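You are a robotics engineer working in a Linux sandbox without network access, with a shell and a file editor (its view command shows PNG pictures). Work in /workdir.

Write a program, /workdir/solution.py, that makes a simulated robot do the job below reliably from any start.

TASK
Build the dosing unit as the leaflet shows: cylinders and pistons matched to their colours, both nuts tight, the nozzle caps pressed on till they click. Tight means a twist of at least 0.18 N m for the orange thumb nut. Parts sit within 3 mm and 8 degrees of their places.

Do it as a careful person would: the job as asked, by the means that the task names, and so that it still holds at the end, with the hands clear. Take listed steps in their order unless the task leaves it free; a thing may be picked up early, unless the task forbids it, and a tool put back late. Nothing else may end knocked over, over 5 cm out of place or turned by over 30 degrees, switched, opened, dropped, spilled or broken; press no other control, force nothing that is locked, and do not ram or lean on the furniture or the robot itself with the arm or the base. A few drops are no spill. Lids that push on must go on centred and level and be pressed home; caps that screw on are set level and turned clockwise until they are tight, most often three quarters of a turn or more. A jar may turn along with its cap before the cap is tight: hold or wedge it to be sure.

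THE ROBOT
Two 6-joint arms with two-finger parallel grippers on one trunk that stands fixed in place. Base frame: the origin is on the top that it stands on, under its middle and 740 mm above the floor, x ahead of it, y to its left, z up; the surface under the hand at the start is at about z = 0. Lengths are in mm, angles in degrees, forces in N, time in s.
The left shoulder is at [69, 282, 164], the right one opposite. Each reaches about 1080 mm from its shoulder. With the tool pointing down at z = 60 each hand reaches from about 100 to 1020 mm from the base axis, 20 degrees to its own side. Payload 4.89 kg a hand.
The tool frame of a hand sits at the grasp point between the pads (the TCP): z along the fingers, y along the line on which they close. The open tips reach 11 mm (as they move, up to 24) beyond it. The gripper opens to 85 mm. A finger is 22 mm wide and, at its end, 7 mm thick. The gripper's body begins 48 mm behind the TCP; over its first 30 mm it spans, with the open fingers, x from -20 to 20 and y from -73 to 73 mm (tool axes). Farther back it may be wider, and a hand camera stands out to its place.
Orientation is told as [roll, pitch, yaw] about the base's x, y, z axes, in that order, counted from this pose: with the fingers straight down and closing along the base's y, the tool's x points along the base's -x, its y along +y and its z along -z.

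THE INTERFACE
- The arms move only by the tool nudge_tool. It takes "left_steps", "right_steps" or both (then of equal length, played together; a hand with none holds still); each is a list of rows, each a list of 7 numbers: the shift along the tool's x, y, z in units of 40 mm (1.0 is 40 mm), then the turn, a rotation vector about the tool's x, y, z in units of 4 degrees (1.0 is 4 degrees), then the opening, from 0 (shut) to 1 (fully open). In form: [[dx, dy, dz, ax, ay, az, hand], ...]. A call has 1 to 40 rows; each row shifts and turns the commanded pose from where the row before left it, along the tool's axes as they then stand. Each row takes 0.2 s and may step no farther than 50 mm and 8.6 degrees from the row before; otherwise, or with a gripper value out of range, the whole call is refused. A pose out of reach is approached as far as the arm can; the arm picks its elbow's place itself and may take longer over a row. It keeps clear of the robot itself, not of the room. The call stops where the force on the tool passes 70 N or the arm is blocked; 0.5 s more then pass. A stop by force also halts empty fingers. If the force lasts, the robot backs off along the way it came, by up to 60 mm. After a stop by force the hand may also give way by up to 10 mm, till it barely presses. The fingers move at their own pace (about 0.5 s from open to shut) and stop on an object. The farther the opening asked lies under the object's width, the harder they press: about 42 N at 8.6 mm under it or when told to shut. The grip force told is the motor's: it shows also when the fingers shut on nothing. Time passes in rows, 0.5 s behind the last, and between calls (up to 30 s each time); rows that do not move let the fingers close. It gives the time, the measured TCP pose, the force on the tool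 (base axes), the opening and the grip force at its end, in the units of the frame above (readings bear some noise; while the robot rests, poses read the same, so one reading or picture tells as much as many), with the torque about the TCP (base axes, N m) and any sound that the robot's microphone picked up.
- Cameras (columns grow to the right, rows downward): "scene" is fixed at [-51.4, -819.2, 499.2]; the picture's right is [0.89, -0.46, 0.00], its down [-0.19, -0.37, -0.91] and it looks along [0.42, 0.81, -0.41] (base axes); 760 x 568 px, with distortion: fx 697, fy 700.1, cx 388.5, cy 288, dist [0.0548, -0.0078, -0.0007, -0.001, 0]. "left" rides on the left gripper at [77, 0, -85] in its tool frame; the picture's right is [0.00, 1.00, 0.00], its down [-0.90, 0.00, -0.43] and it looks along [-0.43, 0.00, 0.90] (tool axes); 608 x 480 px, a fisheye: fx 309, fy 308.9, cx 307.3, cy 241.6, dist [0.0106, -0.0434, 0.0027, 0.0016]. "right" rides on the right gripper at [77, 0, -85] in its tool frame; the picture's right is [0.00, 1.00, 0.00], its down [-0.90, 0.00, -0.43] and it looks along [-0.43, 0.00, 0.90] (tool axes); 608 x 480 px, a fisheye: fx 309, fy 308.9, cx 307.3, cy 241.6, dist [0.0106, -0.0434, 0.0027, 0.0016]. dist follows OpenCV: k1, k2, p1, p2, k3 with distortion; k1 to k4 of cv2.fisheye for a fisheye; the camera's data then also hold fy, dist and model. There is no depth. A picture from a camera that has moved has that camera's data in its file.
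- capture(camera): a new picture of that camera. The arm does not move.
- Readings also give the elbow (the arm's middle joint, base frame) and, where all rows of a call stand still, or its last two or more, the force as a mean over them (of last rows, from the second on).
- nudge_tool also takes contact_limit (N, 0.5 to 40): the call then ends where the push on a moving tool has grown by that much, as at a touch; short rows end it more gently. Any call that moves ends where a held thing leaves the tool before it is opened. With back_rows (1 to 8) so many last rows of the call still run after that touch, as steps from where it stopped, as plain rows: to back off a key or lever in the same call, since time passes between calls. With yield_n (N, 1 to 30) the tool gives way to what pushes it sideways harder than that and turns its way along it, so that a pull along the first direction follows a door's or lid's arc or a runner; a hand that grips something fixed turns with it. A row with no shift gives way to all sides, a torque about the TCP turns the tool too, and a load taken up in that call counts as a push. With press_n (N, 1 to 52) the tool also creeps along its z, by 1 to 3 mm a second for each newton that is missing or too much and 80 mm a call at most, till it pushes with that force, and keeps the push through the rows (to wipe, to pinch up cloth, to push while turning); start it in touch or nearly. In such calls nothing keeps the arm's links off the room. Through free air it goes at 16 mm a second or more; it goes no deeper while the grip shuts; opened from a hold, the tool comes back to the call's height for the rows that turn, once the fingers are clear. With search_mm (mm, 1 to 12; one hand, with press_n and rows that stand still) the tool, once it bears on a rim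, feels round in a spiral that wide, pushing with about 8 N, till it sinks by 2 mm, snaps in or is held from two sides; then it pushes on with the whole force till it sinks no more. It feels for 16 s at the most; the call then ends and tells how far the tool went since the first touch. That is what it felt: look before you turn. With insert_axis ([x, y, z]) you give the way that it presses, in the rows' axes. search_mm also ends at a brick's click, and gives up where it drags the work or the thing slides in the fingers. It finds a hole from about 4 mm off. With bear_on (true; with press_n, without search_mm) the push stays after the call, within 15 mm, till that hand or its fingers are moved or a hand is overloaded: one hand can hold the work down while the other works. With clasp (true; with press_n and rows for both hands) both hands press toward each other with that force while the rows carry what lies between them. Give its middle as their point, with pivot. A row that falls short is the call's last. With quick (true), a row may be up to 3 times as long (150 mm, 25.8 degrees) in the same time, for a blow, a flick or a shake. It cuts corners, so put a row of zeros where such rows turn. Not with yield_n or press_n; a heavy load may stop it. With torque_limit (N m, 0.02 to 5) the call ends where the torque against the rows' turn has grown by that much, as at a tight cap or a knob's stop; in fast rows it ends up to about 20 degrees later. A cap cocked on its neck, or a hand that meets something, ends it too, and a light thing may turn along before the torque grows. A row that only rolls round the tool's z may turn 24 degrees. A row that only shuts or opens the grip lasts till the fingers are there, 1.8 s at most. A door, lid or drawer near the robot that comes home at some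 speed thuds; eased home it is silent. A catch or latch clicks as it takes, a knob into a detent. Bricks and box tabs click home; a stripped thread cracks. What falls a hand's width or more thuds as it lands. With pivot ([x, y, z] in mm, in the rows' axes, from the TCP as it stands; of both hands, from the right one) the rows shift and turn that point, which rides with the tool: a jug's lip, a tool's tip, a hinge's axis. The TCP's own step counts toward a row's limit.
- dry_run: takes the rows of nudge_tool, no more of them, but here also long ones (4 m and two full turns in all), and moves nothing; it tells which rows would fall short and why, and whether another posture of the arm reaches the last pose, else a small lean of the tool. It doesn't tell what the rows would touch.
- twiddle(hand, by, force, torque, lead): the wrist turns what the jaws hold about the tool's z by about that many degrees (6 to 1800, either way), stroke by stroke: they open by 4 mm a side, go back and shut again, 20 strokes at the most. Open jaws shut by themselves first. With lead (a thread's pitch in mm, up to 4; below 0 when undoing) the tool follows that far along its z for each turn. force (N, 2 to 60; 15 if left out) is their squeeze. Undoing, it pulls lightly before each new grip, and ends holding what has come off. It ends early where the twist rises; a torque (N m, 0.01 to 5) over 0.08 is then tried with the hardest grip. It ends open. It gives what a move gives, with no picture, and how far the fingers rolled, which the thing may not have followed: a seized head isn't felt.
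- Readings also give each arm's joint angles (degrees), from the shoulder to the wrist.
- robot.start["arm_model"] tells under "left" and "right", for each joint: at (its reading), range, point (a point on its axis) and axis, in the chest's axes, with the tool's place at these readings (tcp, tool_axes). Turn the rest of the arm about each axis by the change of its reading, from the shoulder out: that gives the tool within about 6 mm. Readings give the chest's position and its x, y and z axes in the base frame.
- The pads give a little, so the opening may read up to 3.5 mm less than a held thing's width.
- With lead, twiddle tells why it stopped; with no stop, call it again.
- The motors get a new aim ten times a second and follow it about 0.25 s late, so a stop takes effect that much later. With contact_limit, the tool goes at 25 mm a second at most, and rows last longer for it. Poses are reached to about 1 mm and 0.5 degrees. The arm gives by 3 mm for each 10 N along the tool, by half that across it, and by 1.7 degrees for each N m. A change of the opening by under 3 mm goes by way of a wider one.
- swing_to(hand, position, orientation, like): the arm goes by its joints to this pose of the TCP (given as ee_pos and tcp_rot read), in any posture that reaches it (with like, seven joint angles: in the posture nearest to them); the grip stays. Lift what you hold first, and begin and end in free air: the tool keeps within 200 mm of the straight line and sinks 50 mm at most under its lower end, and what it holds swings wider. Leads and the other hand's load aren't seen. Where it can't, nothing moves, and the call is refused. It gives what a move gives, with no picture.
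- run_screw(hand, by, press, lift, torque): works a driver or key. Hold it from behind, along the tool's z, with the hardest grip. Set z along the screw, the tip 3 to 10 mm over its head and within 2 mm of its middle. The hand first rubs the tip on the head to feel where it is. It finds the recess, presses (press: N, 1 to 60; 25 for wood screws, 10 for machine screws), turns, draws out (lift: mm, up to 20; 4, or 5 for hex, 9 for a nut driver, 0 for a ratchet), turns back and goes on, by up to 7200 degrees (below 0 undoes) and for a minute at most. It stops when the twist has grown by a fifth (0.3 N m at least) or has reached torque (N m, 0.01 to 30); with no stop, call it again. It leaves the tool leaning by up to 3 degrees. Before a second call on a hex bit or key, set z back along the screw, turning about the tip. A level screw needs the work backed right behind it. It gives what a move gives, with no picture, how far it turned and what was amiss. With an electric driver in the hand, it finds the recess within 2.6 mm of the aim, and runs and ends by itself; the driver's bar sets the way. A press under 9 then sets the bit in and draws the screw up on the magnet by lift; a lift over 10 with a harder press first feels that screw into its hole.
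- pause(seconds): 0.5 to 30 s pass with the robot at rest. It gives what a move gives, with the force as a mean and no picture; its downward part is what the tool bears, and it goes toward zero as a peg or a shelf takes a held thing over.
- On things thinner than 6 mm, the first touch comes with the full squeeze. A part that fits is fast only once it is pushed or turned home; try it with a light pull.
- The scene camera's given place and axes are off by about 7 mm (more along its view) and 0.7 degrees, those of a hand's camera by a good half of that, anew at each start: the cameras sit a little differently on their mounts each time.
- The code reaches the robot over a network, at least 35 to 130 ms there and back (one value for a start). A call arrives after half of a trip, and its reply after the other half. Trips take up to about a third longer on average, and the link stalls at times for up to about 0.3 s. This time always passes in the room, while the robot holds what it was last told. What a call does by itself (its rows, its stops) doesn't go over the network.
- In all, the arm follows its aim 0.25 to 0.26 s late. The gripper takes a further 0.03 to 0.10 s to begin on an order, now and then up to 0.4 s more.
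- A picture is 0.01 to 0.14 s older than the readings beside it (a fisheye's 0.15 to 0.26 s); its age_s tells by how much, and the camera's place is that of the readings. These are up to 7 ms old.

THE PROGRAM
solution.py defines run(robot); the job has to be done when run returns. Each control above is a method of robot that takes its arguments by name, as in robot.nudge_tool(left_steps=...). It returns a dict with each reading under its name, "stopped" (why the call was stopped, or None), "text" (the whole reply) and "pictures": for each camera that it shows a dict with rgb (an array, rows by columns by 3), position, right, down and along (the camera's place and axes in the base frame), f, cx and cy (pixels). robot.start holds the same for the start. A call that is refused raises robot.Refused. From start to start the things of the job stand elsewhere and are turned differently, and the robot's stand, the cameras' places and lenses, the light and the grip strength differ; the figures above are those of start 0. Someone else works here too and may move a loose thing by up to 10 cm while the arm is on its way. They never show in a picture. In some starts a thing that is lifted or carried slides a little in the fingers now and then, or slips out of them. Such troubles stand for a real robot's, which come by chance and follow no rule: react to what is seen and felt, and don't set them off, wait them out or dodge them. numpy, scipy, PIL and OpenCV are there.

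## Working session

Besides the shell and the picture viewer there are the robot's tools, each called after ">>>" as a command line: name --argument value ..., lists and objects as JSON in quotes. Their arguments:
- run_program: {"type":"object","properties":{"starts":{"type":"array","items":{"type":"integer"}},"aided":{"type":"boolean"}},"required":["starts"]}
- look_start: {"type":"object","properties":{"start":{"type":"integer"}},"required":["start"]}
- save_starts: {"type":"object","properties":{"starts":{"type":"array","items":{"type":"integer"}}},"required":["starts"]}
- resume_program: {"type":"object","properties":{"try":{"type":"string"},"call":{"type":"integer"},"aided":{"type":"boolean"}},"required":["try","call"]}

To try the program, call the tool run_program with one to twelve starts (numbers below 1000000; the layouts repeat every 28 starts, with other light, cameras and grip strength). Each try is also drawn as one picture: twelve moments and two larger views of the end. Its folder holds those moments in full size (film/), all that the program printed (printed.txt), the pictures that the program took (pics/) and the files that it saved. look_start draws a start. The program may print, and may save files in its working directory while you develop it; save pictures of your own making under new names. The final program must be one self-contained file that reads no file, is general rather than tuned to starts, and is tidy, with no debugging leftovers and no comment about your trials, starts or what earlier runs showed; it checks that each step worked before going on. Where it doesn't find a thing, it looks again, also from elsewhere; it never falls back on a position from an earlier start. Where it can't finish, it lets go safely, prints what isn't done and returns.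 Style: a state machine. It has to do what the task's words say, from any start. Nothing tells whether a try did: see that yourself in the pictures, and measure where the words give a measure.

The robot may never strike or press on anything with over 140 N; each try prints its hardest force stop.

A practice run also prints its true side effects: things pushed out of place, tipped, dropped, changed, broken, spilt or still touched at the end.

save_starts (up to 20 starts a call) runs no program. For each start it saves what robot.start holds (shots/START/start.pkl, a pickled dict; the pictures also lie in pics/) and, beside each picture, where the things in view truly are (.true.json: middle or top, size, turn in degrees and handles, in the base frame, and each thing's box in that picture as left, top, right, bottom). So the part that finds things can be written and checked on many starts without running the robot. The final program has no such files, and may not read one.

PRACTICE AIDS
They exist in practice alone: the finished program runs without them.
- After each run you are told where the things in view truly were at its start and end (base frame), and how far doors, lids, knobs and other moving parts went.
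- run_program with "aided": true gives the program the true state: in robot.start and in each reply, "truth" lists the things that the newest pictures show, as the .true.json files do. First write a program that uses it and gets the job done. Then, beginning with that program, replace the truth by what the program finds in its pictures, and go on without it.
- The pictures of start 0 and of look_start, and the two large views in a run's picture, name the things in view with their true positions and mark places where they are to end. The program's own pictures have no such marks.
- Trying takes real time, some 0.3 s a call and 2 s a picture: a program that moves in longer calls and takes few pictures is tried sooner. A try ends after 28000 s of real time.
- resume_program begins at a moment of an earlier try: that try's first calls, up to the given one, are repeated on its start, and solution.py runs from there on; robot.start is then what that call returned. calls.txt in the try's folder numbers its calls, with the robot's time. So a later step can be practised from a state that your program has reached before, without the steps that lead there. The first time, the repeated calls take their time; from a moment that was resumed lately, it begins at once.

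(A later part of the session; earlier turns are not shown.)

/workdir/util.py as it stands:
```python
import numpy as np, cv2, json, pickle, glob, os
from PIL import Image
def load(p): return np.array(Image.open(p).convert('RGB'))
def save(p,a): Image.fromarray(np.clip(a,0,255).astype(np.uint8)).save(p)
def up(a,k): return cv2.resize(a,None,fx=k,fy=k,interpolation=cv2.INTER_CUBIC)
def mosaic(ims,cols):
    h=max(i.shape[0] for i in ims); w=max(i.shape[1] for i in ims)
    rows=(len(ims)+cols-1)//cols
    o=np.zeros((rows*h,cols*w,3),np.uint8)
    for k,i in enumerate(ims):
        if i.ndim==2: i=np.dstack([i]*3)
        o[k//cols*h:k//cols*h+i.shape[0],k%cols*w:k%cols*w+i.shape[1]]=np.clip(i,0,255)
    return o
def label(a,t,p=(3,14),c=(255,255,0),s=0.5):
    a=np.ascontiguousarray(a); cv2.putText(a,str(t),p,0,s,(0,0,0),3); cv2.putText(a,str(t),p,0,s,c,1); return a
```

View /workdir/v/a.png

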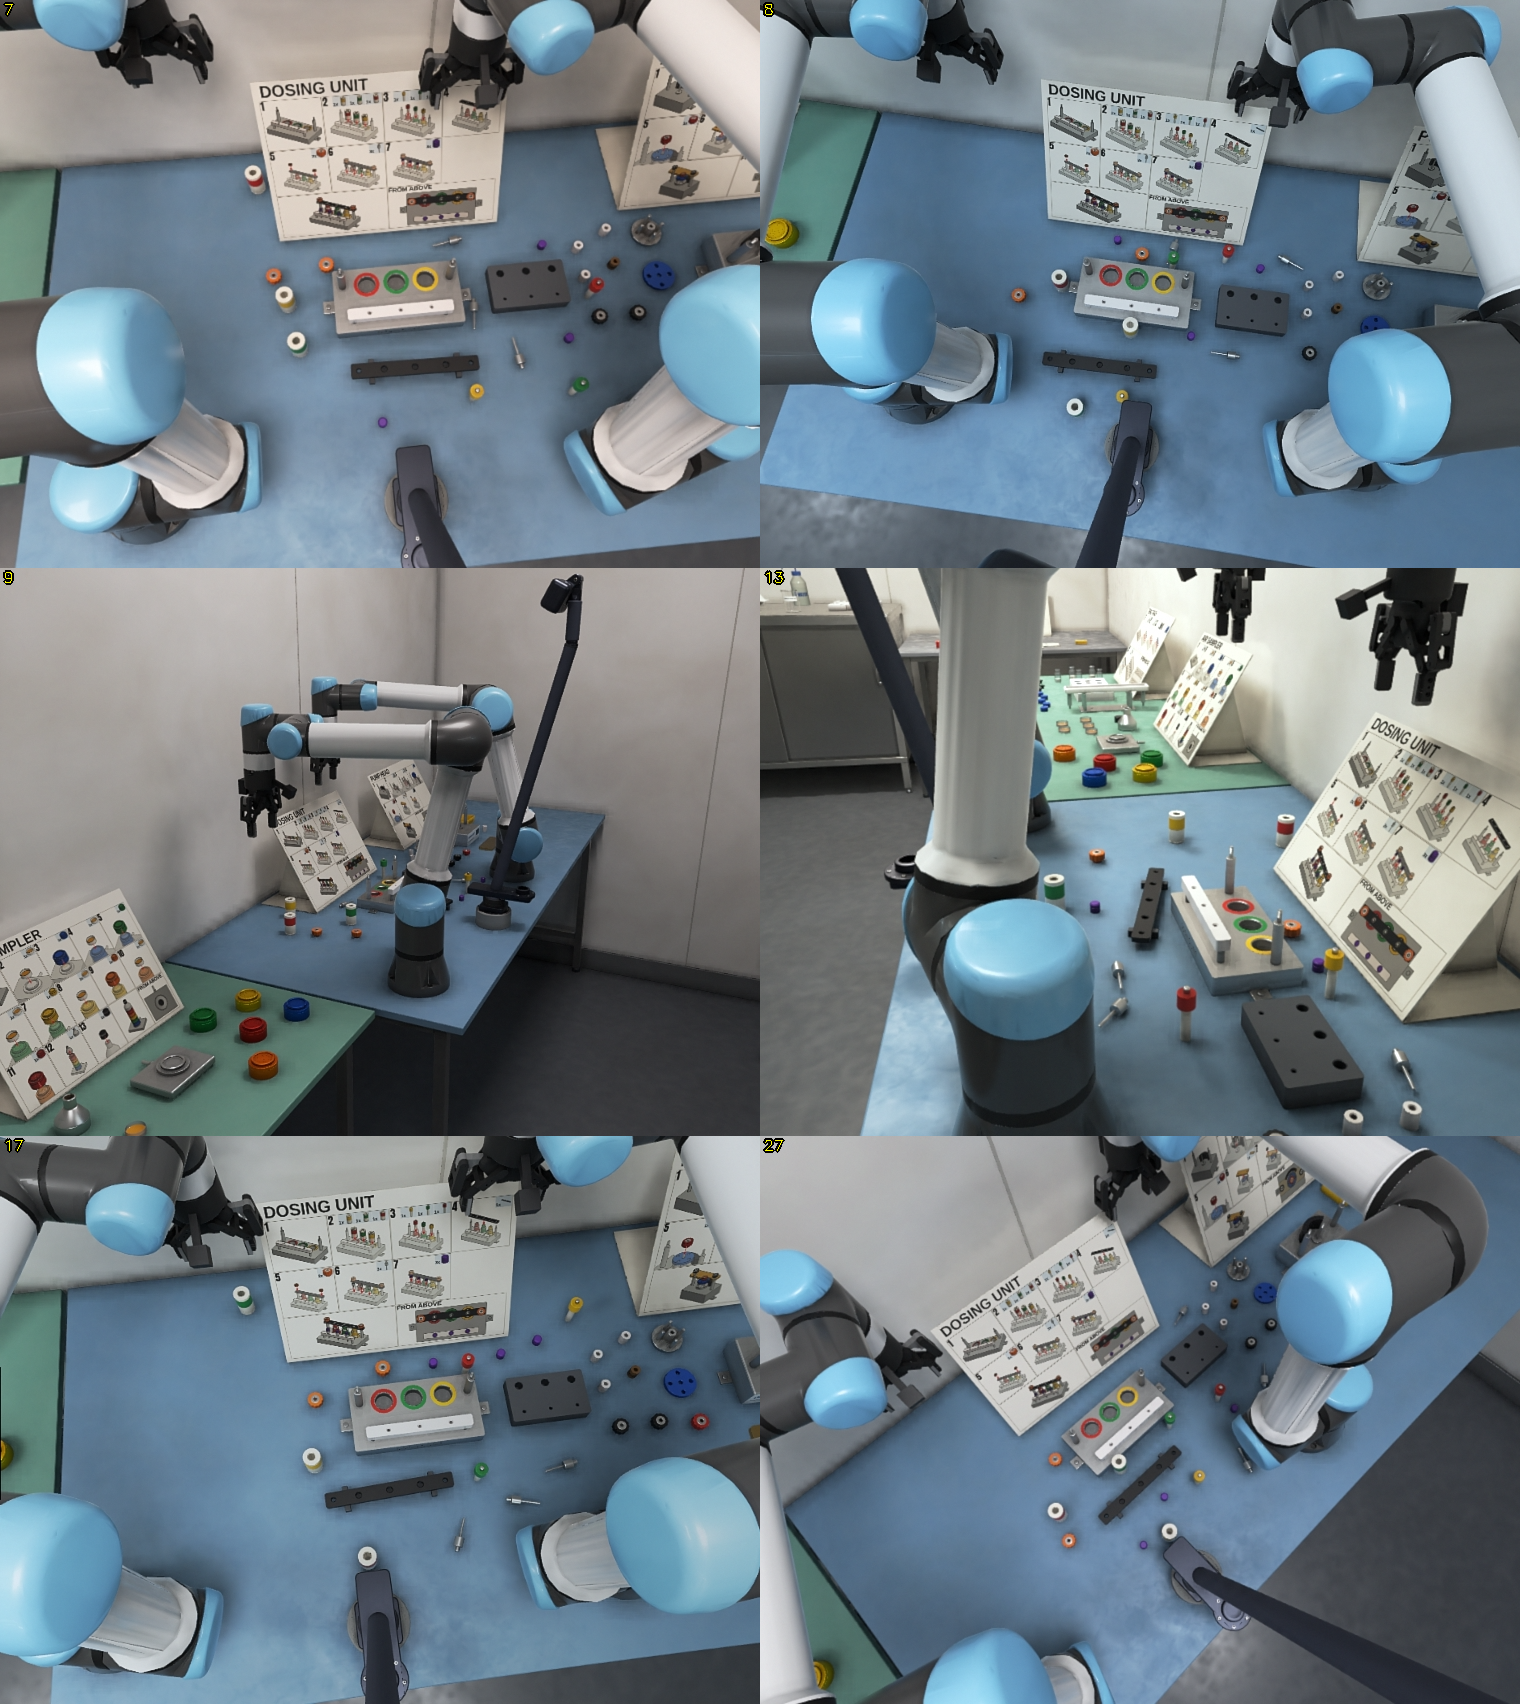

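View /workdir/v/b.png

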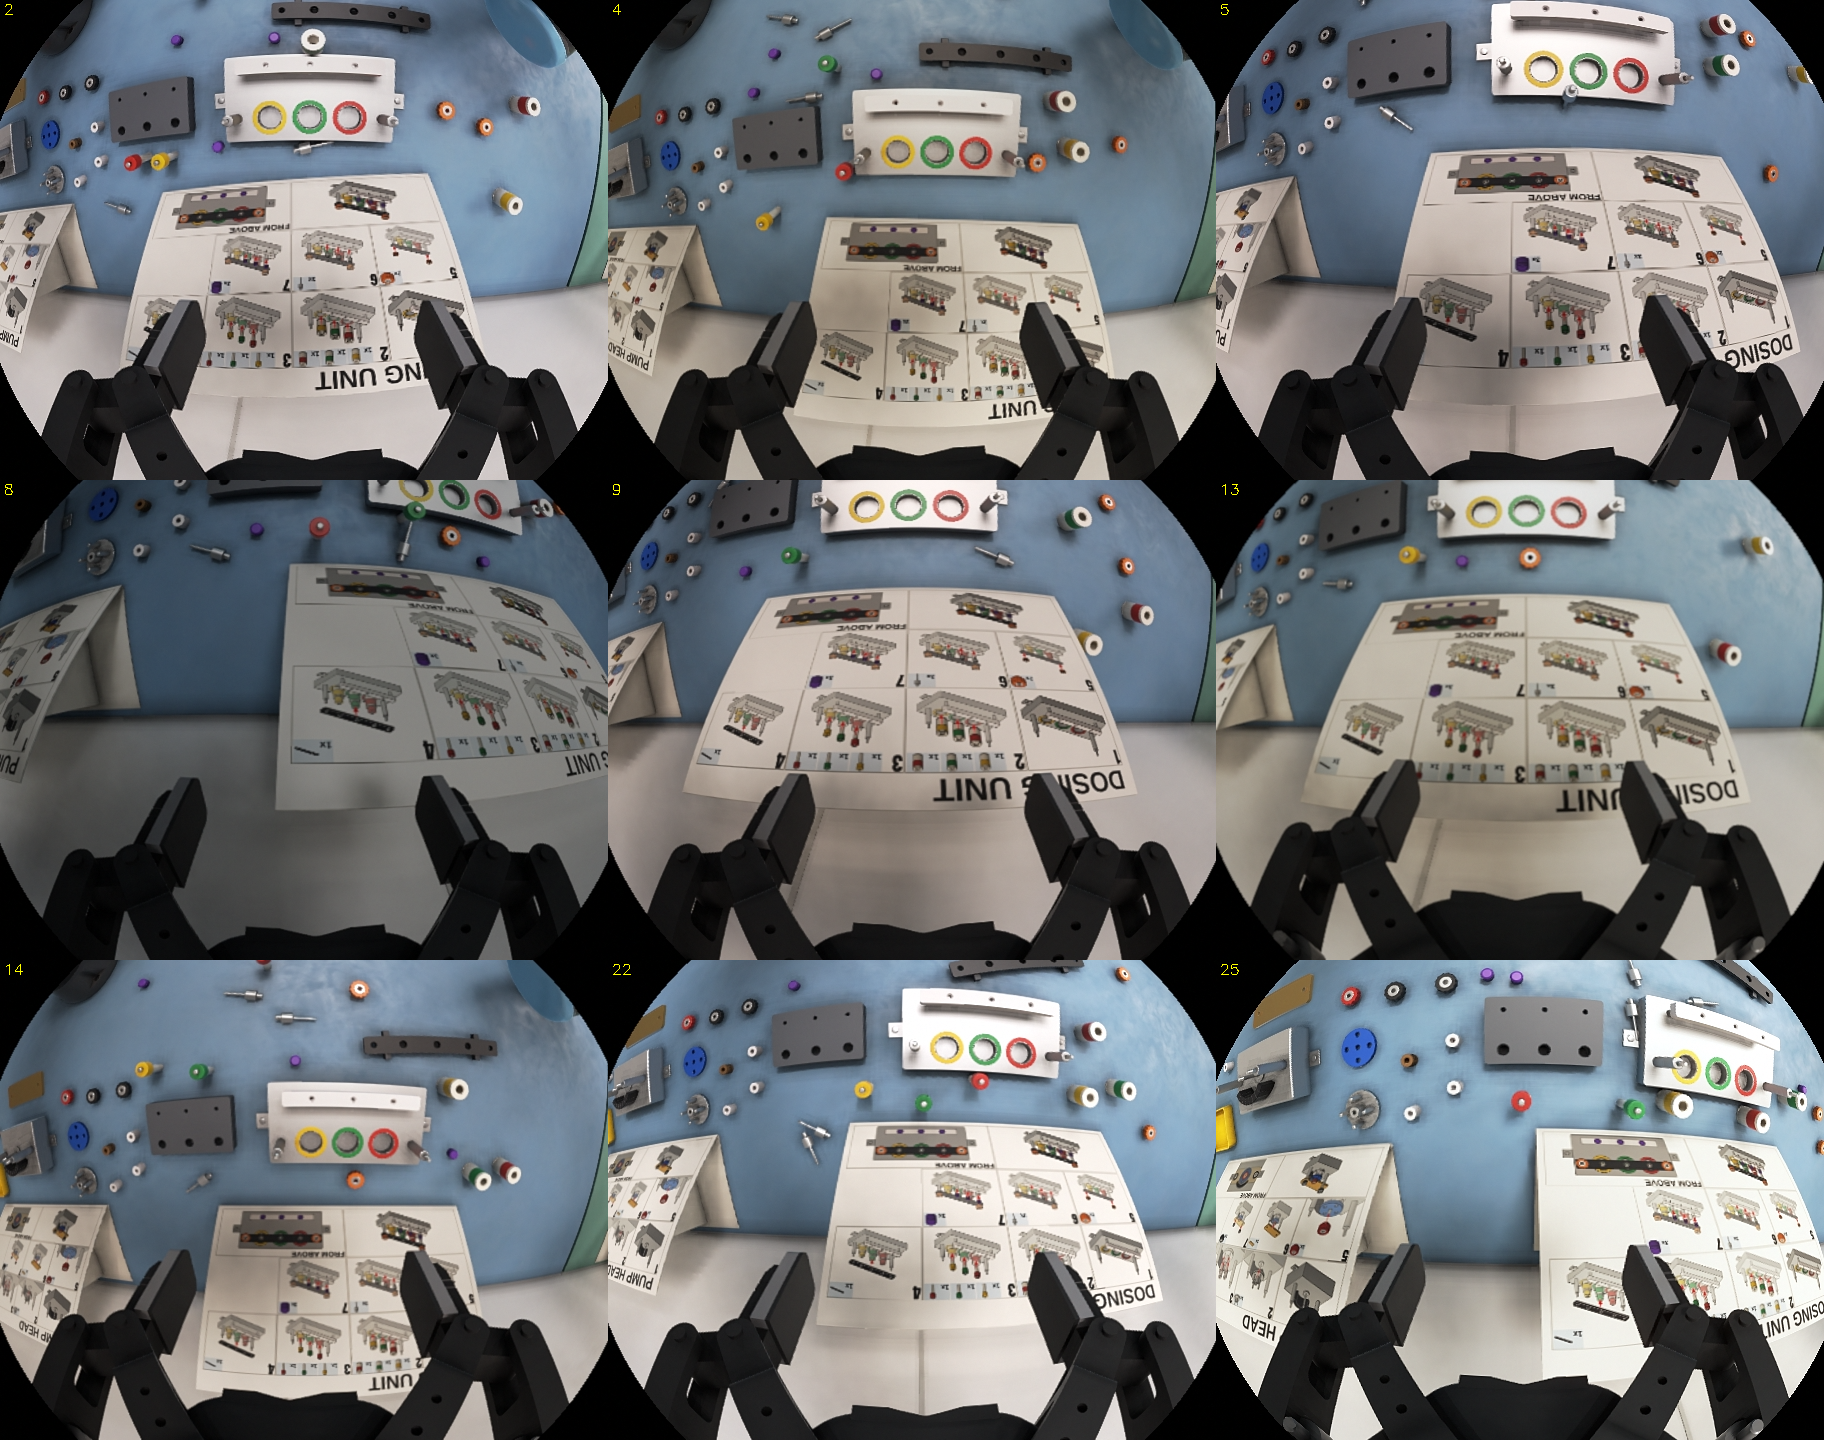

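```bash
cd /workdir; cat > lib0.py <<'E'
import numpy as np, cv2, pickle
from scipy.spatial.transform import Rotation as Rot
R0=np.diag([-1.,1.,-1.])
def rpy(r,p,y): return Rot.from_euler('xyz',[r,p,y],degrees=True).as_matrix()@R0
def torpy(R): return Rot.from_matrix(R@R0.T).as_euler('xyz',degrees=True)
class Arm:
    def __init__(s,robot,side,sh):
        s.r=robot; s.side=side; s.sh=sh; s.open=1.0
    def g(s,k): return s.sh['last'][s.side+'_'+k]
    @property
    def p(s): return np.array(s.g('ee_pos'),float)
    @property
    def R(s): return rpy(*s.g('tcp_rot'))
    def rows(s,p,R,step=40,ang=8,hand=None,p0=None,Ra=None):
        p0=s.p if p0 is None else p0; Ra=s.R if Ra is None else Ra
        rv=Rot.from_matrix(Ra.T@R).as_rotvec(degrees=True); d=np.array(p,float)-p0
        n=max(1,int(np.ceil(max(np.linalg.norm(d)/step,np.linalg.norm(rv)/ang))))
        out=[];Rk=Ra
        for k in range(n):
            out.append([*(Rk.T@d/n/40),*(rv/n/4),s.open if hand is None else hand])
            Rk=Rk@Rot.from_rotvec(rv/n,degrees=True).as_matrix()
        return [[float(v) for v in r] for r in out]
    def send(s,rows,**kw):
        for i in range(0,len(rows),40):
            r=s.r.nudge_tool(**{s.side+'_steps':rows[i:i+40]},**kw); s.sh['last']=r
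            if r['stopped']: break
        return r
    def go(s,p,R=None,step=40,ang=8,hand=None,still=0,**kw):
        if hand is not None: s.open=hand
        R=s.R if R is None else R
        return s.send(s.rows(p,R,step,ang)+[[0,0,0,0,0,0,s.open]]*still,**kw)
    def grip(s,o,n=1):
        s.open=o; return s.send([[0,0,0,0,0,0,o]]*n)
    def show(s,t=''):
        r=s.sh['last']
        print(t,r['t'],s.side,s.g('ee_pos'),s.g('tcp_rot'),'F',s.g('force'),'T',s.g('wrist_torque'),'gap',s.g('finger_gap'),s.g('grasp_force'),r['stopped'],{k:v for k,v in r.items() if not k.startswith(('left_','right_','chest')) and k not in('text','pictures','t','stopped','truth','arm_model')})
    def cap(s,name=None):
        r=s.r.capture(camera=s.side); 
        if s.side+'_ee_pos' in r: s.sh['last']=r
        if name: pickle.dump({k:v for k,v in r.items()},open(name+'.pkl','wb'))
        return r
E
cat lib0.py > solution.py; cat >> solution.py <<'E'
def run(robot):
    sh={'last':robot.start}
    L=Arm(robot,'left',sh); Rr=Arm(robot,'right',sh)
    def camto(a,c,R):
        r=a.go(np.array(c)-R@np.array([77,0,-85.]),R,still=2); a.show(); return r
    R=rpy(0,-33,0)
    r=Rr.go([400,-250,340]); print(r['text'], r.keys(), r['pictures'].keys())
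    for i,c in enumerate([(450,-215,330),(450,-110,330),(450,-10,330),(410,-10,250),(410,-110,250),(410,-200,250)]):
        camto(Rr,c,R); r=Rr.cap('leaf%d'%i)
    print(r['text'], r.keys())
    Rr.go([380,-200,250],rpy(0,0,0))
    R=rpy(0,25,0)
    for i,c in enumerate([(400,-50,260),(400,-260,220),(260,-50,220),(400,100,260)]):
        camto(Rr,c,R); Rr.cap('top%d'%i)
    print(robot.dry_run(right_steps=[[0,0,0,0,0,20,1],[10,0,0,0,0,0,1],[10,0,0,0,0,0,1]]))
E
```

```text
(no output)
```

>>> run_program --starts '[0]' --aided true

```text
start 0: the program ran to its end; ended at 23 s after 23 calls; force stops 0; side effects: none; picture: runs/004_start0/film.png
truly, at the start (base frame, mm): red pump cylinder middle [413.0, 143.0, 28.0], turned 10.0 degrees; red piston middle [464.0, -208.0, 36.0], turned -49.0 degrees; filling nozzle middle [470.0, 68.0, 8.0], turned -32.0 degrees; green pump cylinder middle [452.0, 236.0, 28.0], turned -98.0 degrees; green piston middle [460.0, -323.0, 36.0], turned -48.0 degrees; filling nozzle middle [508.0, -222.0, 8.0], turned -155.0 degrees; yellow pump cylinder middle [361.0, 113.0, 28.0], turned 168.0 degrees; yellow piston middle [319.0, -96.0, 36.0], turned -144.0 degrees; filling nozzle middle [527.0, -12.0, 8.0], turned 11.0 degrees; black drive bar middle [261.0, -53.0, 16.0], turned -94.0 degrees; purple nozzle cap middle [212.0, -337.0, 8.0], turned -159.0 degrees; purple nozzle cap middle [514.0, -382.0, 8.0], turned -43.0 degrees; purple nozzle cap middle [259.0, -194.0, 8.0], turned -135.0 degrees; orange thumb nut middle [271.0, 162.0, 9.0], turned 87.0 degrees; orange thumb nut middle [339.0, 227.0, 9.0], turned -152.0 degrees; leaflet middle [636.0, -110.0, 133.0], turned -90.0 degrees
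truly, at the end (base frame, mm): red pump cylinder middle [413.0, 143.0, 28.0], turned 10.0 degrees; red piston middle [464.0, -208.0, 36.0], turned -49.0 degrees; filling nozzle middle [470.0, 68.0, 8.0], turned -32.0 degrees; green pump cylinder middle [452.0, 236.0, 28.0], turned -98.0 degrees; green piston middle [460.0, -323.0, 36.0], turned -48.0 degrees; filling nozzle middle [508.0, -222.0, 8.0], turned -155.0 degrees; yellow pump cylinder middle [361.0, 113.0, 28.0], turned 168.0 degrees; yellow piston middle [319.0, -96.0, 36.0], turned -144.0 degrees; filling nozzle middle [527.0, -12.0, 8.0], turned 11.0 degrees; black drive bar middle [261.0, -53.0, 16.0], turned -94.0 degrees; purple nozzle cap middle [212.0, -337.0, 8.0], turned -159.0 degrees; purple nozzle cap middle [514.0, -382.0, 8.0], turned -43.0 degrees; purple nozzle cap middle [259.0, -194.0, 8.0], turned -135.0 degrees; orange thumb nut middle [271.0, 162.0, 9.0], turned 87.0 degrees; orange thumb nut middle [339.0, 227.0, 9.0], turned -152.0 degrees; grey bar rest middle [261.0, -53.0, 6.0], turned -94.0 degrees
ure reaches the last pose from here)', 'right hand would fall short': 'row 2, 3 (row 2: the arm would meet the other arm; short by 299.0 mm and 0.0 degrees; no clear posture reaches the last pose from here)', 'truth': [{'name': 'red pump cylinder', 'centre': [413.0, 143.0, 28.0], 'size': [30.0, 30.0, 56.0], 'yaw': 10.0, 'tilt': 0, 'foot_top_z': [0.0, 56.0]}, {'name': 'red piston', 'centre': [464.0, -208.0, 36.0], 'size': [22.0, 22.0, 71.0], 'yaw': -49.0, 'tilt': 0, 'foot_top_z': [0.0, 71.0]}, {'name': 'filling nozzle', 'centre': [470.0, 68.0, 8.0], 'size': [16.0, 16.0, 59.0], 'yaw': -32.0, 'tilt': 90, 'foot_top_z': [0.0, 16.0]}, {'name': 'green pump cylinder', 'centre': [452.0, 236.0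, 28.0], 'size': [30.0, 30.0, 56.0], 'yaw': -98.0, 'tilt': 0, 'foot_top_z': [0.0, 56.0]}, {'name': 'green piston', 'centre': [460.0, -323.0, 36.0], 'size': [22.0, 22.0, 71.0], 'yaw': -48.0, 'tilt': 0, 'foot_top_z': [0.0, 71.0]}, {'name': 'filling nozzle', 'centre': [508.0, -222.0, 8.0], 'size': [16.0, 16.0, 59.0], 'yaw': -155.0, 'tilt': 90, 'foot_top_z': [0.0, 16.0]}, {'name': 'yellow pump cylinder', 'centre': [361.0, 113.0, 28.0], 'size': [30.0, 30.0, 56.0], 'yaw': 168.0, 'tilt': 0, 'foot_top_z': [0.0, 56.0]}, {'name': 'yellow piston', 'centre': [319.0, -96.0, 36.0], 'size': [22.0, 22.0, 71.0], 'yaw': -144.0, 'tilt': 0, 'foot_top_z': [0.0, 71.0]}, {'name': 'filling nozzle', 'centre': [527.0, -12.0, 8.0], 'size': [16.0, 16.0, 59.0], 'yaw': 11.0, 'tilt': 90, 'foot_top_z': [-2.0, 17.0]}, {'name': 'black drive bar', 'centre': [261.0, -53.0, 16.0], 'size': [224.0, 26.0, 8.0], 'yaw': -94.0, 'tilt': 0, 'foot_top_z': [12.0, 20.0]}, {'name': 'purple nozzle cap', 'centre': [212.0, -337.0, 8.0], 'size': [16.0, 16.0, 16.0], 'yaw': -159.0, 'tilt': 0, 'foot_top_z': [0.0, 16.0]}, {'name': 'purple nozzle cap', 'centre': [514.0, -382.0, 8.0], 'size': [16.0, 16.0, 16.0], 'yaw': -43.0, 'tilt': 0, 'foot_top_z': [0.0, 16.0]}, {'name': 'purple nozzle cap', 'centre': [259.0, -194.0, 8.0], 'size': [16.0, 16.0, 16.0], 'yaw': -135.0, 'tilt': 0, 'foot_top_z': [0.0, 16.0]}, {'name': 'orange thumb nut', 'centre': [271.0, 162.0, 9.0], 'size': [28.0, 28.0, 18.0], 'yaw': 87.0, 'tilt': 0, 'foot_top_z': [0.0, 18.0]}, {'name': 'orange thumb nut', 'centre': [339.0, 227.0, 9.0], 'size': [28.0, 28.0, 18.0], 'yaw': -152.0, 'tilt': 0, 'foot_top_z': [0.0, 18.0]}, {'name': 'grey bar rest', 'centre': [261.0, -53.0, 6.0], 'size': [162.0, 44.0, 12.0], 'yaw': -94.0, 'tilt': 0, 'foot_top_z': [0.0, 12.0]}], 'pictures':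 {}}
```

```bash
cd /workdir; ls runs/004_start0 runs/004_start0/*/; head -c 5000 runs/004_start0/printed.txt; cat runs/004_start0/calls.txt | cut -c1-150 | head -8
```

```text
runs/004_start0:
calls.txt
film
film.png
leaf0.pkl
leaf1.pkl
leaf2.pkl
leaf3.pkl
leaf4.pkl
leaf5.pkl
pics
printed.txt
solution.py
top0.pkl
top1.pkl
top2.pkl
top3.pkl

runs/004_start0/film/:
00_0s.png
01_0s.png
02_5s.png
03_5s.png
04_10s.png
05_10s.png
06_16s.png
07_16s.png
08_23s.png
09_23s.png
10_23s.png
11_23s.png

runs/004_start0/pics/:
000_left.json
000_left.png
000_right.json
000_right.png
000_scene.json
000_scene.png
003_right.json
003_right.png
006_right.json
006_right.png
008_right.json
008_right.png
010_right.json
010_right.png
013_right.json
013_right.png
015_right.json
015_right.png
019_right.json
019_right.png
021_right.json
021_right.png
023_right.json
023_right.png
026_right.json
026_right.png
t: 1.6
left_ee_pos: [534.8, 315.7, 341.7]
left_tcp_rot: [0.0, 0.0, 0.0]
left_force: [0.9, -0.3, 0.5]
left_wrist_torque: [0.0, 0.0, 0.04]
left_finger_gap: 85.3
left_grasp_force: 0.1
left_joint angles: [-3.6, -3.3, 0.0, 94.0, 90.6, 90.0, -3.6]
left_elbow: [33.6, 410.6, 587.0]
right_ee_pos: [398.5, -251.9, 338.5]
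right_tcp_rot: [0.0, -0.2, 0.0]
right_force: [0.0, 0.5, -0.1]
right_wrist_torque: [0.0, -0.01, -0.01]
right_finger_gap: 85.3
right_grasp_force: 0.0
right_joint angles: [5.7, -19.1, 0.0, 107.0, 88.1, 90.0, 5.7]
right_elbow: [-79.4, -429.5, 565.6]
right joints allow a turn about the tool's z of: [170.0, -180.0]
chest position: [0.0, 0.2, 163.9]
chest axes: [[1.0, -0.0001, 0.0], [0.0001, 1.0, 0.0], [0.0, 0.0, 1.0]] dict_keys(['stopped', 'text', 't', 'left_ee_pos', 'left_tcp_rot', 'left_force', 'left_wrist_torque', 'left_finger_gap', 'left_grasp_force', 'left_joint angles', 'left_elbow', 'right_ee_pos', 'right_tcp_rot', 'right_force', 'right_wrist_torque', 'right_finger_gap', 'right_grasp_force', 'right_joint angles', 'right_elbow', "right joints allow a turn about the tool's z of", 'chest position', 'chest axes', 'truth', 'pictures']) dict_keys([])
 3.6 right [561.2, -214.4, 302.3] [0.0, -32.6, -0.2] F [-0.2, 0.0, -0.6] T [0.01, 0.0, -0.01] gap 85.3 0.1 None {"right joints allow a turn about the tool's z of": [160.0, -180.0]}
 5.3 right [562.5, -108.4, 300.4] [0.0, -33.2, 0.1] F [0.7, 0.8, 0.1] T [0.04, 0.0, -0.02] gap 85.3 0.1 None {"right joints allow a turn about the tool's z of": [150.0, -190.0]}
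 7.0 right [560.0, -10.0, 300.9] [0.0, -33.2, 0.1] F [-0.7, 0.6, 0.1] T [-0.01, 0.01, 0.02] gap 85.3 0.0 None {"right joints allow a turn about the tool's z of": [140.0, -200.0]}
 8.7 right [521.4, -10.8, 219.6] [0.3, -32.8, -0.1] F [0.2, -0.4, -1.5] T [0.02, -0.01, 0.04] gap 85.3 0.0 None {"right joints allow a turn about the tool's z of": [140.0, -200.0]}
 10.4 right [519.5, -109.3, 220.8] [-0.5, -33.0, 0.4] F [-0.7, 0.6, -0.6] T [0.01, 0.03, 0.0] gap 85.3 0.0 None {"right joints allow a turn about the tool's z of": [150.0, -190.0]}
 12.2 right [519.9, -200.3, 221.1] [0.1, -33.0, -0.3] F [-0.2, 0.5, 0.7] T [-0.02, -0.01, 0.02] gap 85.3 0.1 None {"right joints allow a turn about the tool's z of": [160.0, -180.0]}
taken dict_keys(['stopped', 'text', 'taken', 'truth', 'pictures'])
 15.9 right [436.5, -51.5, 150.0] [-0.1, 25.0, 0.0] F [-0.8, 0.3, -0.3] T [0.02, 0.0, -0.01] gap 85.3 0.1 None {"right joints allow a turn about the tool's z of": [150.0, -190.0]}
 18.2 right [431.2, -248.8, 110.9] [1.0, 25.3, -0.1] F [-0.6, 35.1, 2.9] T [0.34, 0.01, -0.17] gap 85.9 1.8 None {"right joints allow a turn about the tool's z of": [170.0, -170.0]}
 20.7 right [293.5, -61.9, 105.8] [-1.1, 25.0, -0.3] F [-0.2, 0.0, 0.2] T [0.0, -0.01, -0.01] gap 85.2 0.1 None {"right joints allow a turn about the tool's z of": [140.0, -200.0]}
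 23.0 right [432.1, 100.5, 150.5] [-0.2, 24.9, 0.3] F [0.3, 0.4, 0.4] T [0.02, 0.0, 0.0] gap 85.2 0.1 None {"right joints allow a turn about the tool's z of": [140.0, -210.0]}
{'stopped': None, 'text': 'right hand would fall short: row 2, 3 (row 2: the arm would meet the other arm; short by 299.0 mm and 0.0 degrees; no clear posture reaches the last pose from here)', 'right hand would fall short': 'row 2, 3 (row 2: the arm would meet the other arm; short by 299.0 mm and 0.0 degrees; no clear posture reaches the last pose from here)', 'truth': [{'name': 'red pump cylinder', 'centre': [413.0, 143.0, 28.0], 'size': [30.0, 30.0, 56.0], 'yaw': 10.0, 'tilt': 0, 'foot_top_z': [0.0, 56.0]}, {'name': 'red piston', 'centre': [464.0, -208.0, 36.0], 'size': [22.0, 22.0, 71.0], 'yaw': -49.0, 'tilt': 0, 'foot_top_z': [0.0, 71.0]}, {'name': 'filling nozzle', 'centre': [470.0, 68.0, 8.0], 'size': [16.0, 16.0, 59.0], 'yaw': -32.0, 'tilt': 90, 'foot_top_z': [0.0, 16.0]}, {'name': 'green pump cylinder', 'centre': [452.0, 236.0, 28.0], 'size': [30.0, 30.0, 56.0], 'yaw': -98.0, 'tilt': 0, 'foot_top_z': [0.0, 56.0]}, {'name': 'green piston', 'centre': [460.0, -323.0, 36.0], 'size': [22.0, 22.0, 71.0], 'yaw': -48.0, 'tilt': 0, 'foot_top_z': [0.0, 71.0]}, {'name': 'filling nozzle', 'centre': [508.0, -222.0, 8.0], 'size': [16.0, 16.0, 59.0], 'yaw': -155.0, 'tilt': 90, 'foot_top_z': [0.0, 16.0]}, {'name': 'yellow pump cylinder', 'centre': [361.0, 113.0, 28.0], 'size': [30.0, 30.0, 56.0], 'yaw': 168.0, 'tilt': 0, 'foot_top_z': [0.0, 56.0]}, {'name': 'yellow piston', 'centre': [319.0, -96.0, 36.0], 'size': [22.0, 22.0, 71.0], 'yaw': -144.0, 'tilt': 0, 'foot_top_z': [0.0, 71.0]}, {'name': 'filling nozzle', 'centre': [527.0, -12.0, 8.0], 'size': [16.0, 16.0, 59.0], 'yaw': 11.0, 'tilt': 90, 'foot_top_z':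 [-2.0, 17.0]}, {'name': 'black drive bar', 'centre': [261.0, -53.0, 16.0], 'size': [224.0, 26.0, 8.0], 'yaw': -94.0, 'tilt': 0, 'foot_top_z': [12.0, 20.0]}, {'name': 'purple nozzle cap', 'centre': [212.0, -337.0, 8.0], 'size': [16.0, 16.0, 16.0], 'yaw': -159.0, 'tilt': 0, 'foot_top_z': [0.0, 16.0]}, {'name': 'purple nozzle cap', '1 1.6 s nudge_tool
2 3.6 s nudge_tool
3 3.7 s capture
4 5.3 s nudge_tool
5 5.4 s capture
6 7.0 s nudge_tool
7 7.1 s capture
8 8.7 s nudge_tool
```

```bash
cd /workdir; cat >> util.py <<'E'
def fish_proj(pic,P):
    P=np.asarray(P,float); M=np.array([pic['right'],pic['down'],pic['along']],float)
    q=(P-np.array(pic['position']))@M.T
    r=np.hypot(q[...,0],q[...,1])+1e-12; th=np.arctan2(r,q[...,2]); k=pic['dist']
    td=th*(1+k[0]*th**2+k[1]*th**4+k[2]*th**6+k[3]*th**8)
    return np.stack([pic['f']*td*q[...,0]/r+pic['cx'],pic['fy']*td*q[...,1]/r+pic['cy']],-1)
def plane(pic,o,u,v,w,h,res):
    a,b=np.meshgrid(np.arange(0,w,res),np.arange(0,h,res))
    P=np.array(o,float)+a[...,None]*np.array(u,float)+b[...,None]*np.array(v,float)
    m=fish_proj(pic,P).astype(np.float32)
    return cv2.remap(pic['rgb'],m[...,0],m[...,1],cv2.INTER_CUBIC)
def pk(p):
    d=pickle.load(open(p,'rb')); return list(d['pictures'].values())[0]
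def rp(run,n):
    f=glob.glob(f'runs/{run}*/pics/{n:03d}_*.png')[0]; d=json.load(open(f[:-3]+'json')); d['rgb']=load(f); return d
E
python3 -c "
from util import *
v=np.array([-140,0,-265.]);v/=np.linalg.norm(v)
ims=[]
for i,y in [(2,100),(1,-5),(0,-110)]:
    ims.append(plane(pk(f'runs/004_start0/leaf{i}.pkl'),[685,y,265],[0,-1,0],v,210,210,0.33))
for i,y in [(3,100),(4,-5),(5,-110)]:
    ims.append(plane(pk(f'runs/004_start0/leaf{i}.pkl'),np.array([685,y,265])+100*v,[0,-1,0],v,210,210,0.33))
save('v/a.png',mosaic(ims,3))
save('v/b.png',mosaic([up(pk(f'runs/004_start0/top{i}.pkl')['rgb'],1.5) for i in range(4)],2))
"
```

```text
(no output)
```

View /workdir/v/a.png

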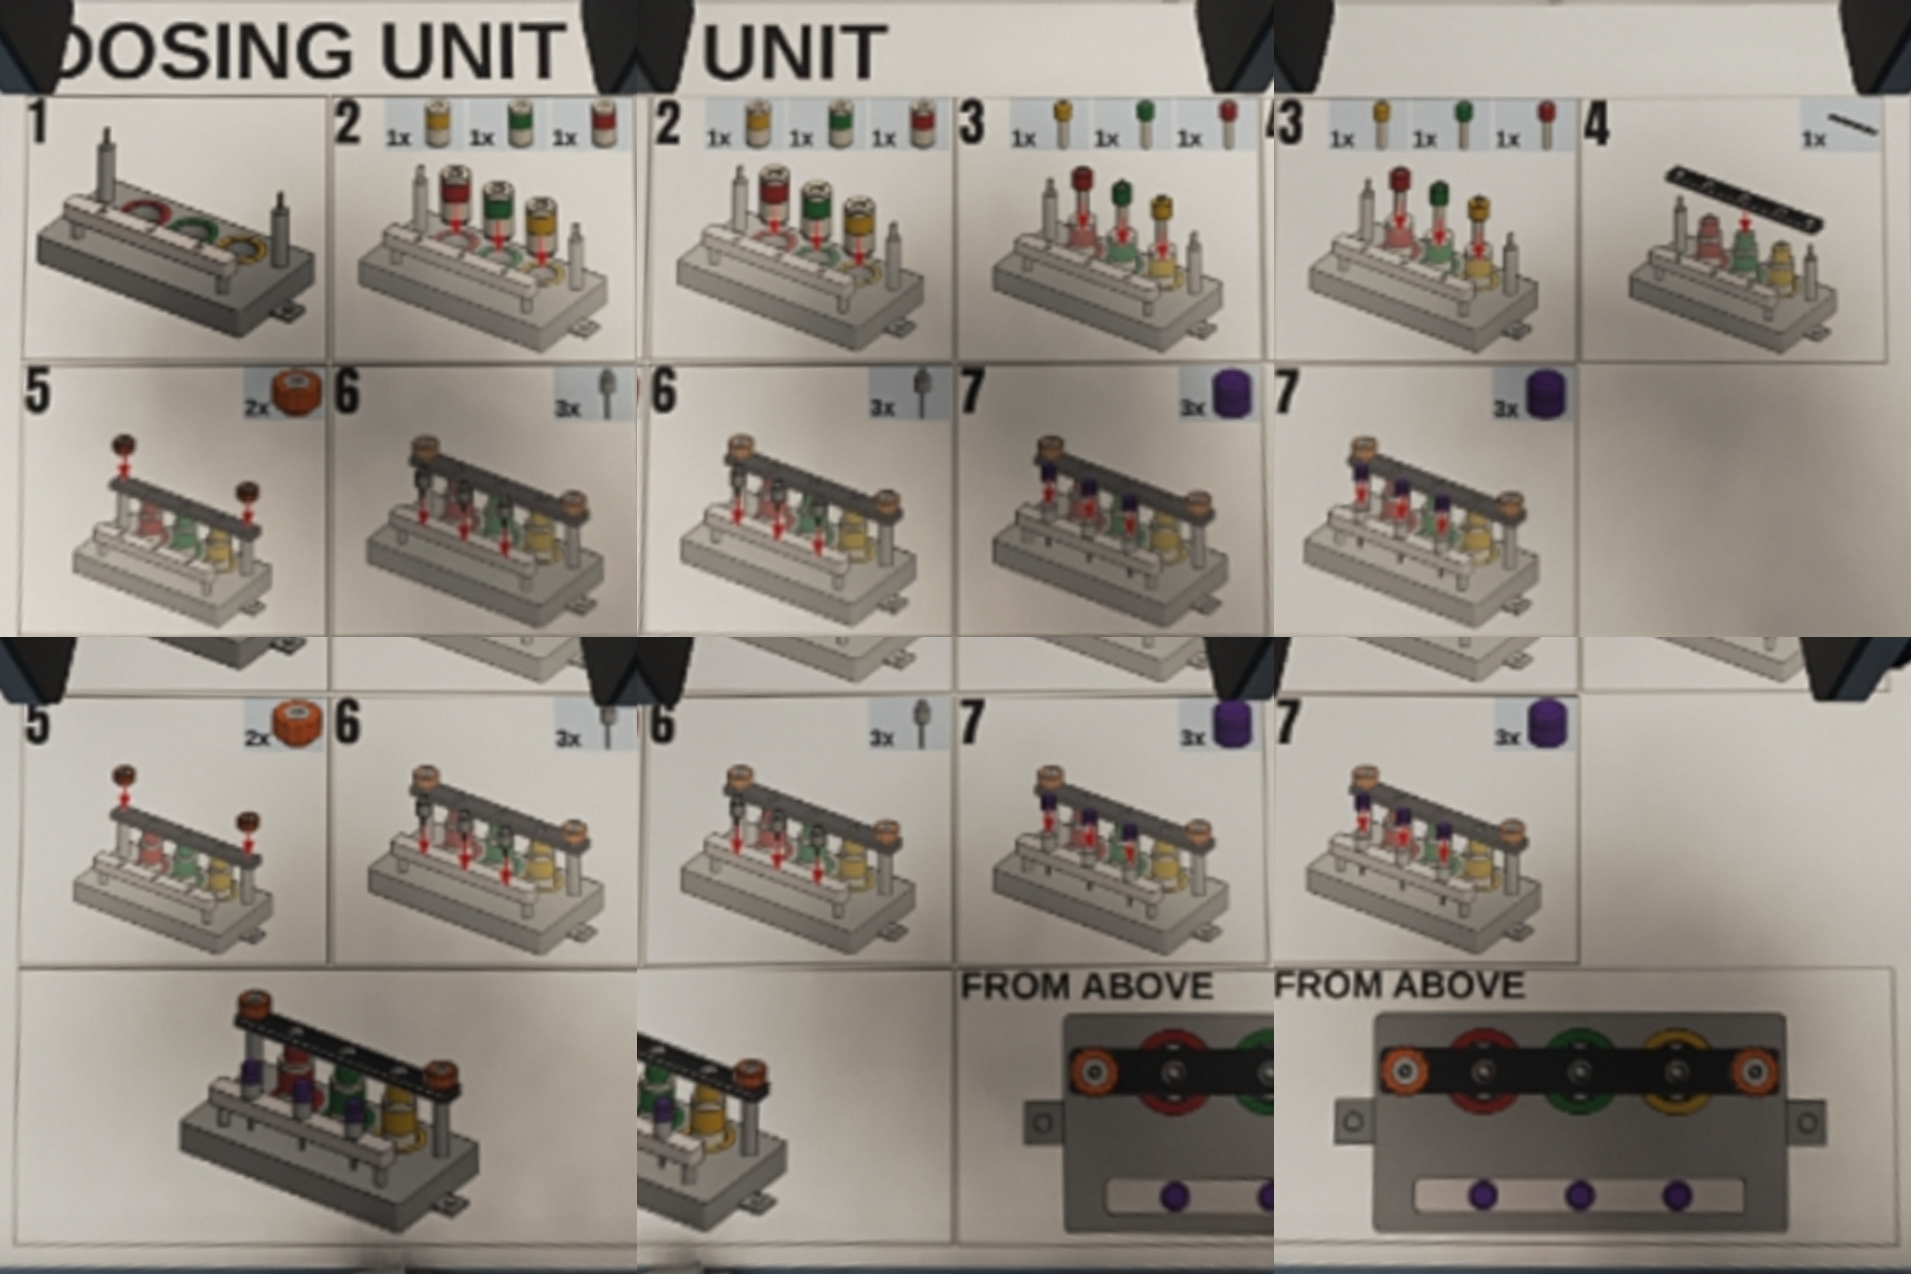

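View /workdir/v/b.png

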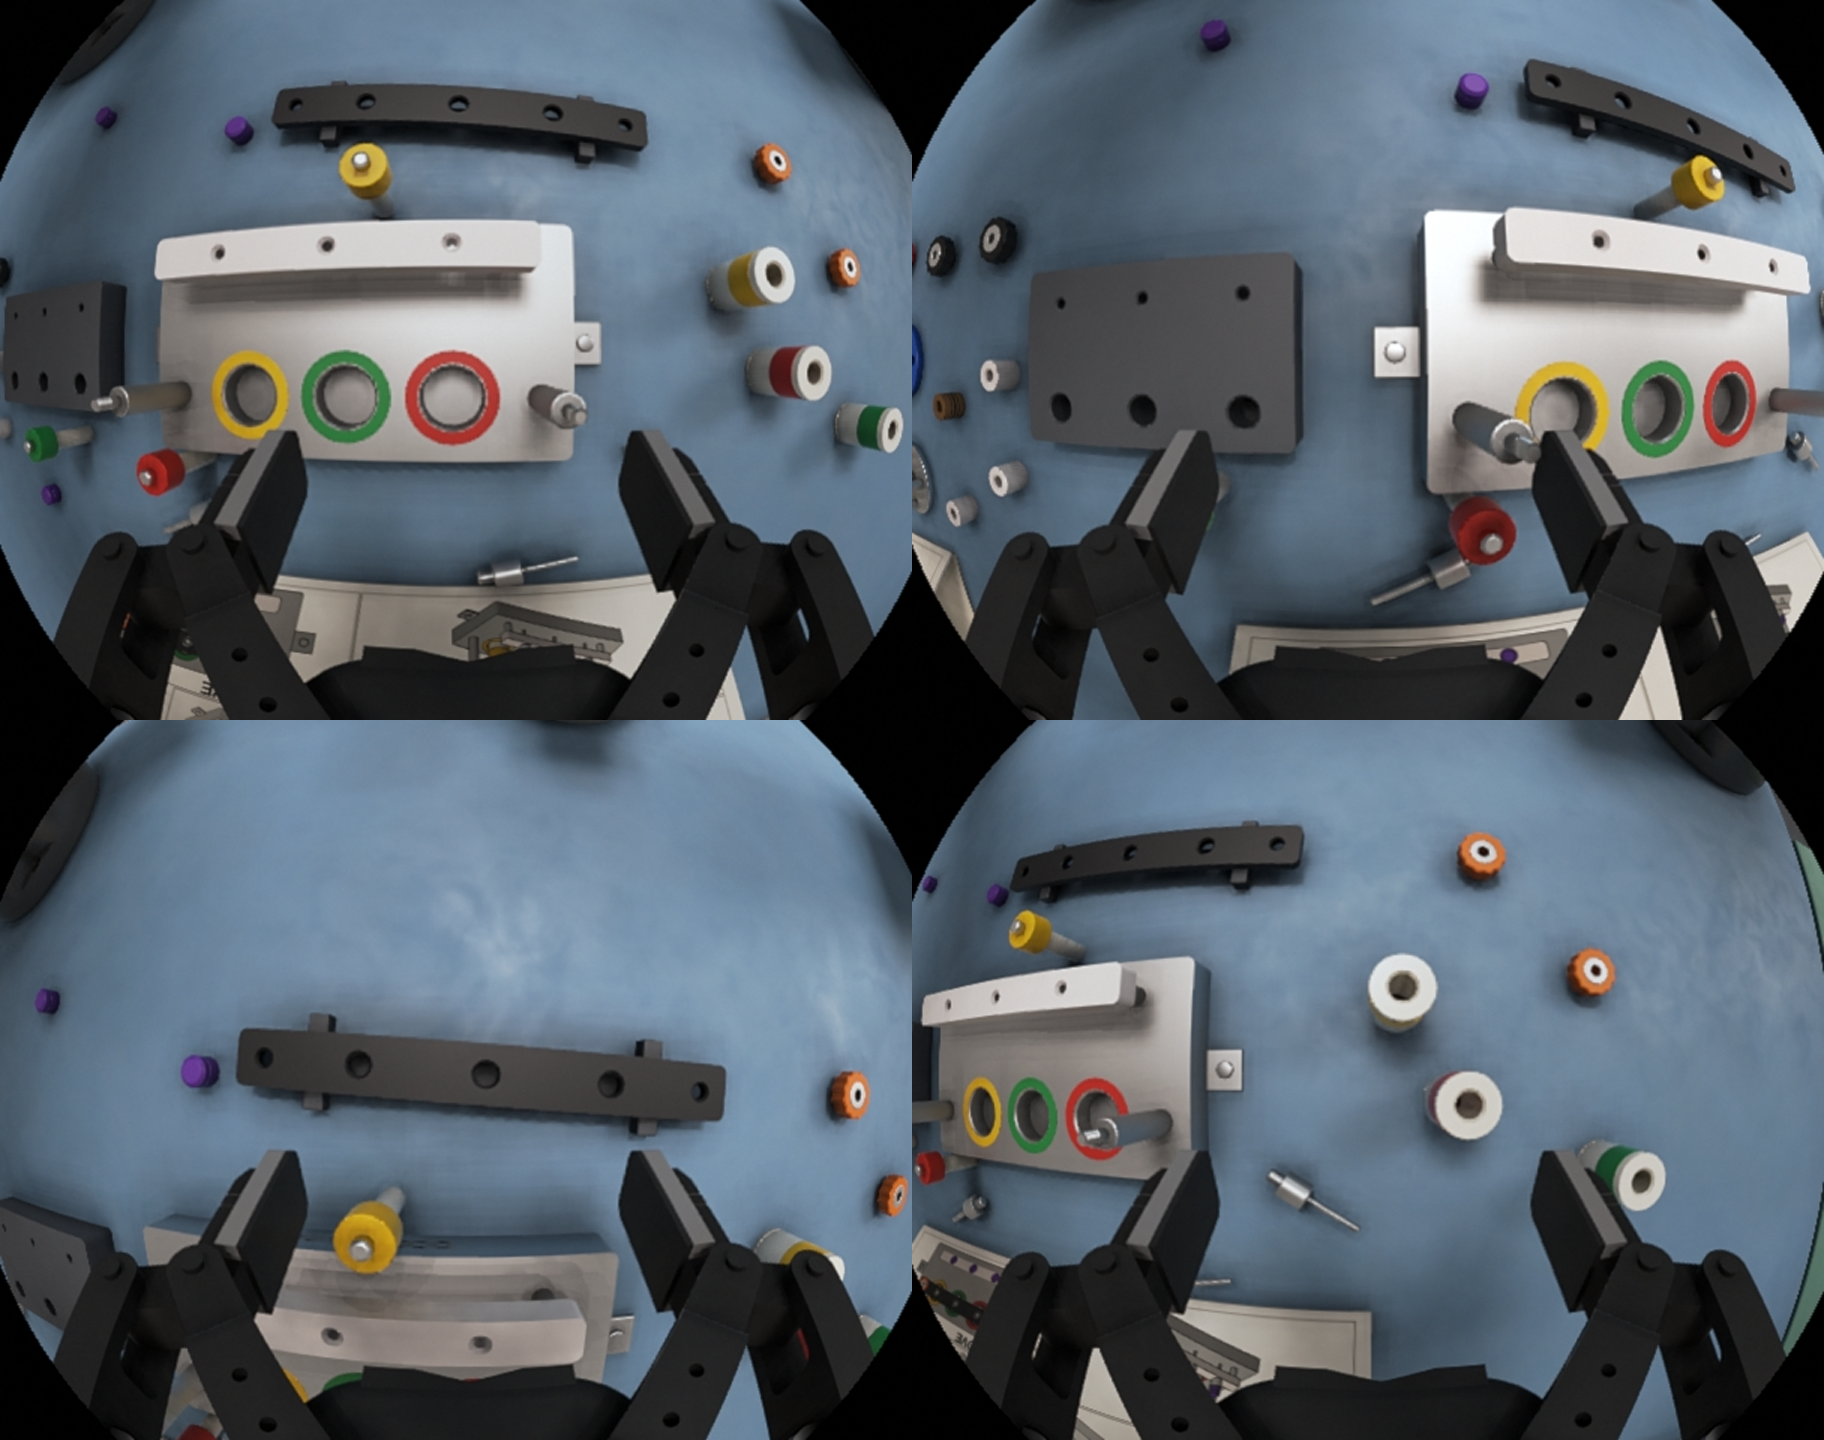

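```bash
cd /workdir; cat lib0.py > solution.py; cat >> solution.py <<'E'
def run(robot):
    sh={'last':robot.start}
    L=Arm(robot,'left',sh); A=Arm(robot,'right',sh)
    np.set_printoptions(precision=2,suppress=True)
    cp=A.p.copy(); cR=A.R.copy()
    def mv(p,R=None,still=0,step=40,**kw):
        nonlocal cp,cR
        R=cR if R is None else R
        r=A.send(A.rows(p,R,step=step,p0=cp,Ra=cR)+[[0,0,0,0,0,0,1]]*still,**kw); d=np.array(p)-cp; cp=np.array(p,float); cR=R
        print(r['t'],'d',d,'err',A.p-cp,Rot.from_matrix(A.R@cR.T).as_rotvec(degrees=True),r['stopped'])
    mv([400,-200,300]); mv(cp,still=2); mv(cp,still=5)
    for d in [(1,0,0),(1,0,0),(-1,0,0),(-1,0,0),(0,1,0),(0,1,0),(0,-1,0),(0,-1,0),(0,0,1),(0,0,-1),(.3,0,0),(.3,0,0),(0,.3,0),(0,.3,0),(5,0,0),(-5,0,0),(0,5,0),(0,-5,0),(0,0,-20),(0,0,-20),(0,0,40),(-100,0,0),(100,0,0),(0,100,0),(0,-100,0)]:
        mv(cp+d)
    print('slow')
    for d in [(0,0,-40),(0,0,40),(-50,0,0),(50,0,0)]:
        mv(cp+d,step=5)
    print('rot')
    for y in [30,90,0,-90,0]:
        mv(cp,rpy(0,0,y))
    print('contact')
    for d in [(0,0,-20),(0,0,20)]:
        mv(cp+d,contact_limit=5)
    for o in [.8,.5,.3,.2,.1,0,.25,1]:
        r=A.grip(o); print(r['t'],o,A.g('finger_gap'),A.g('grasp_force'))
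    r=robot.pause(seconds=1); print(r['text'])
    r=robot.swing_to(hand='right',position=[300,-300,300],orientation=[0,0,90]); print(r['text']); sh['last']=r
    r=robot.swing_to(hand='right',position=[300,-300,300],orientation=[0,0,-150]); print(r['text']); sh['last']=r
E
```

```text
(no output)
```

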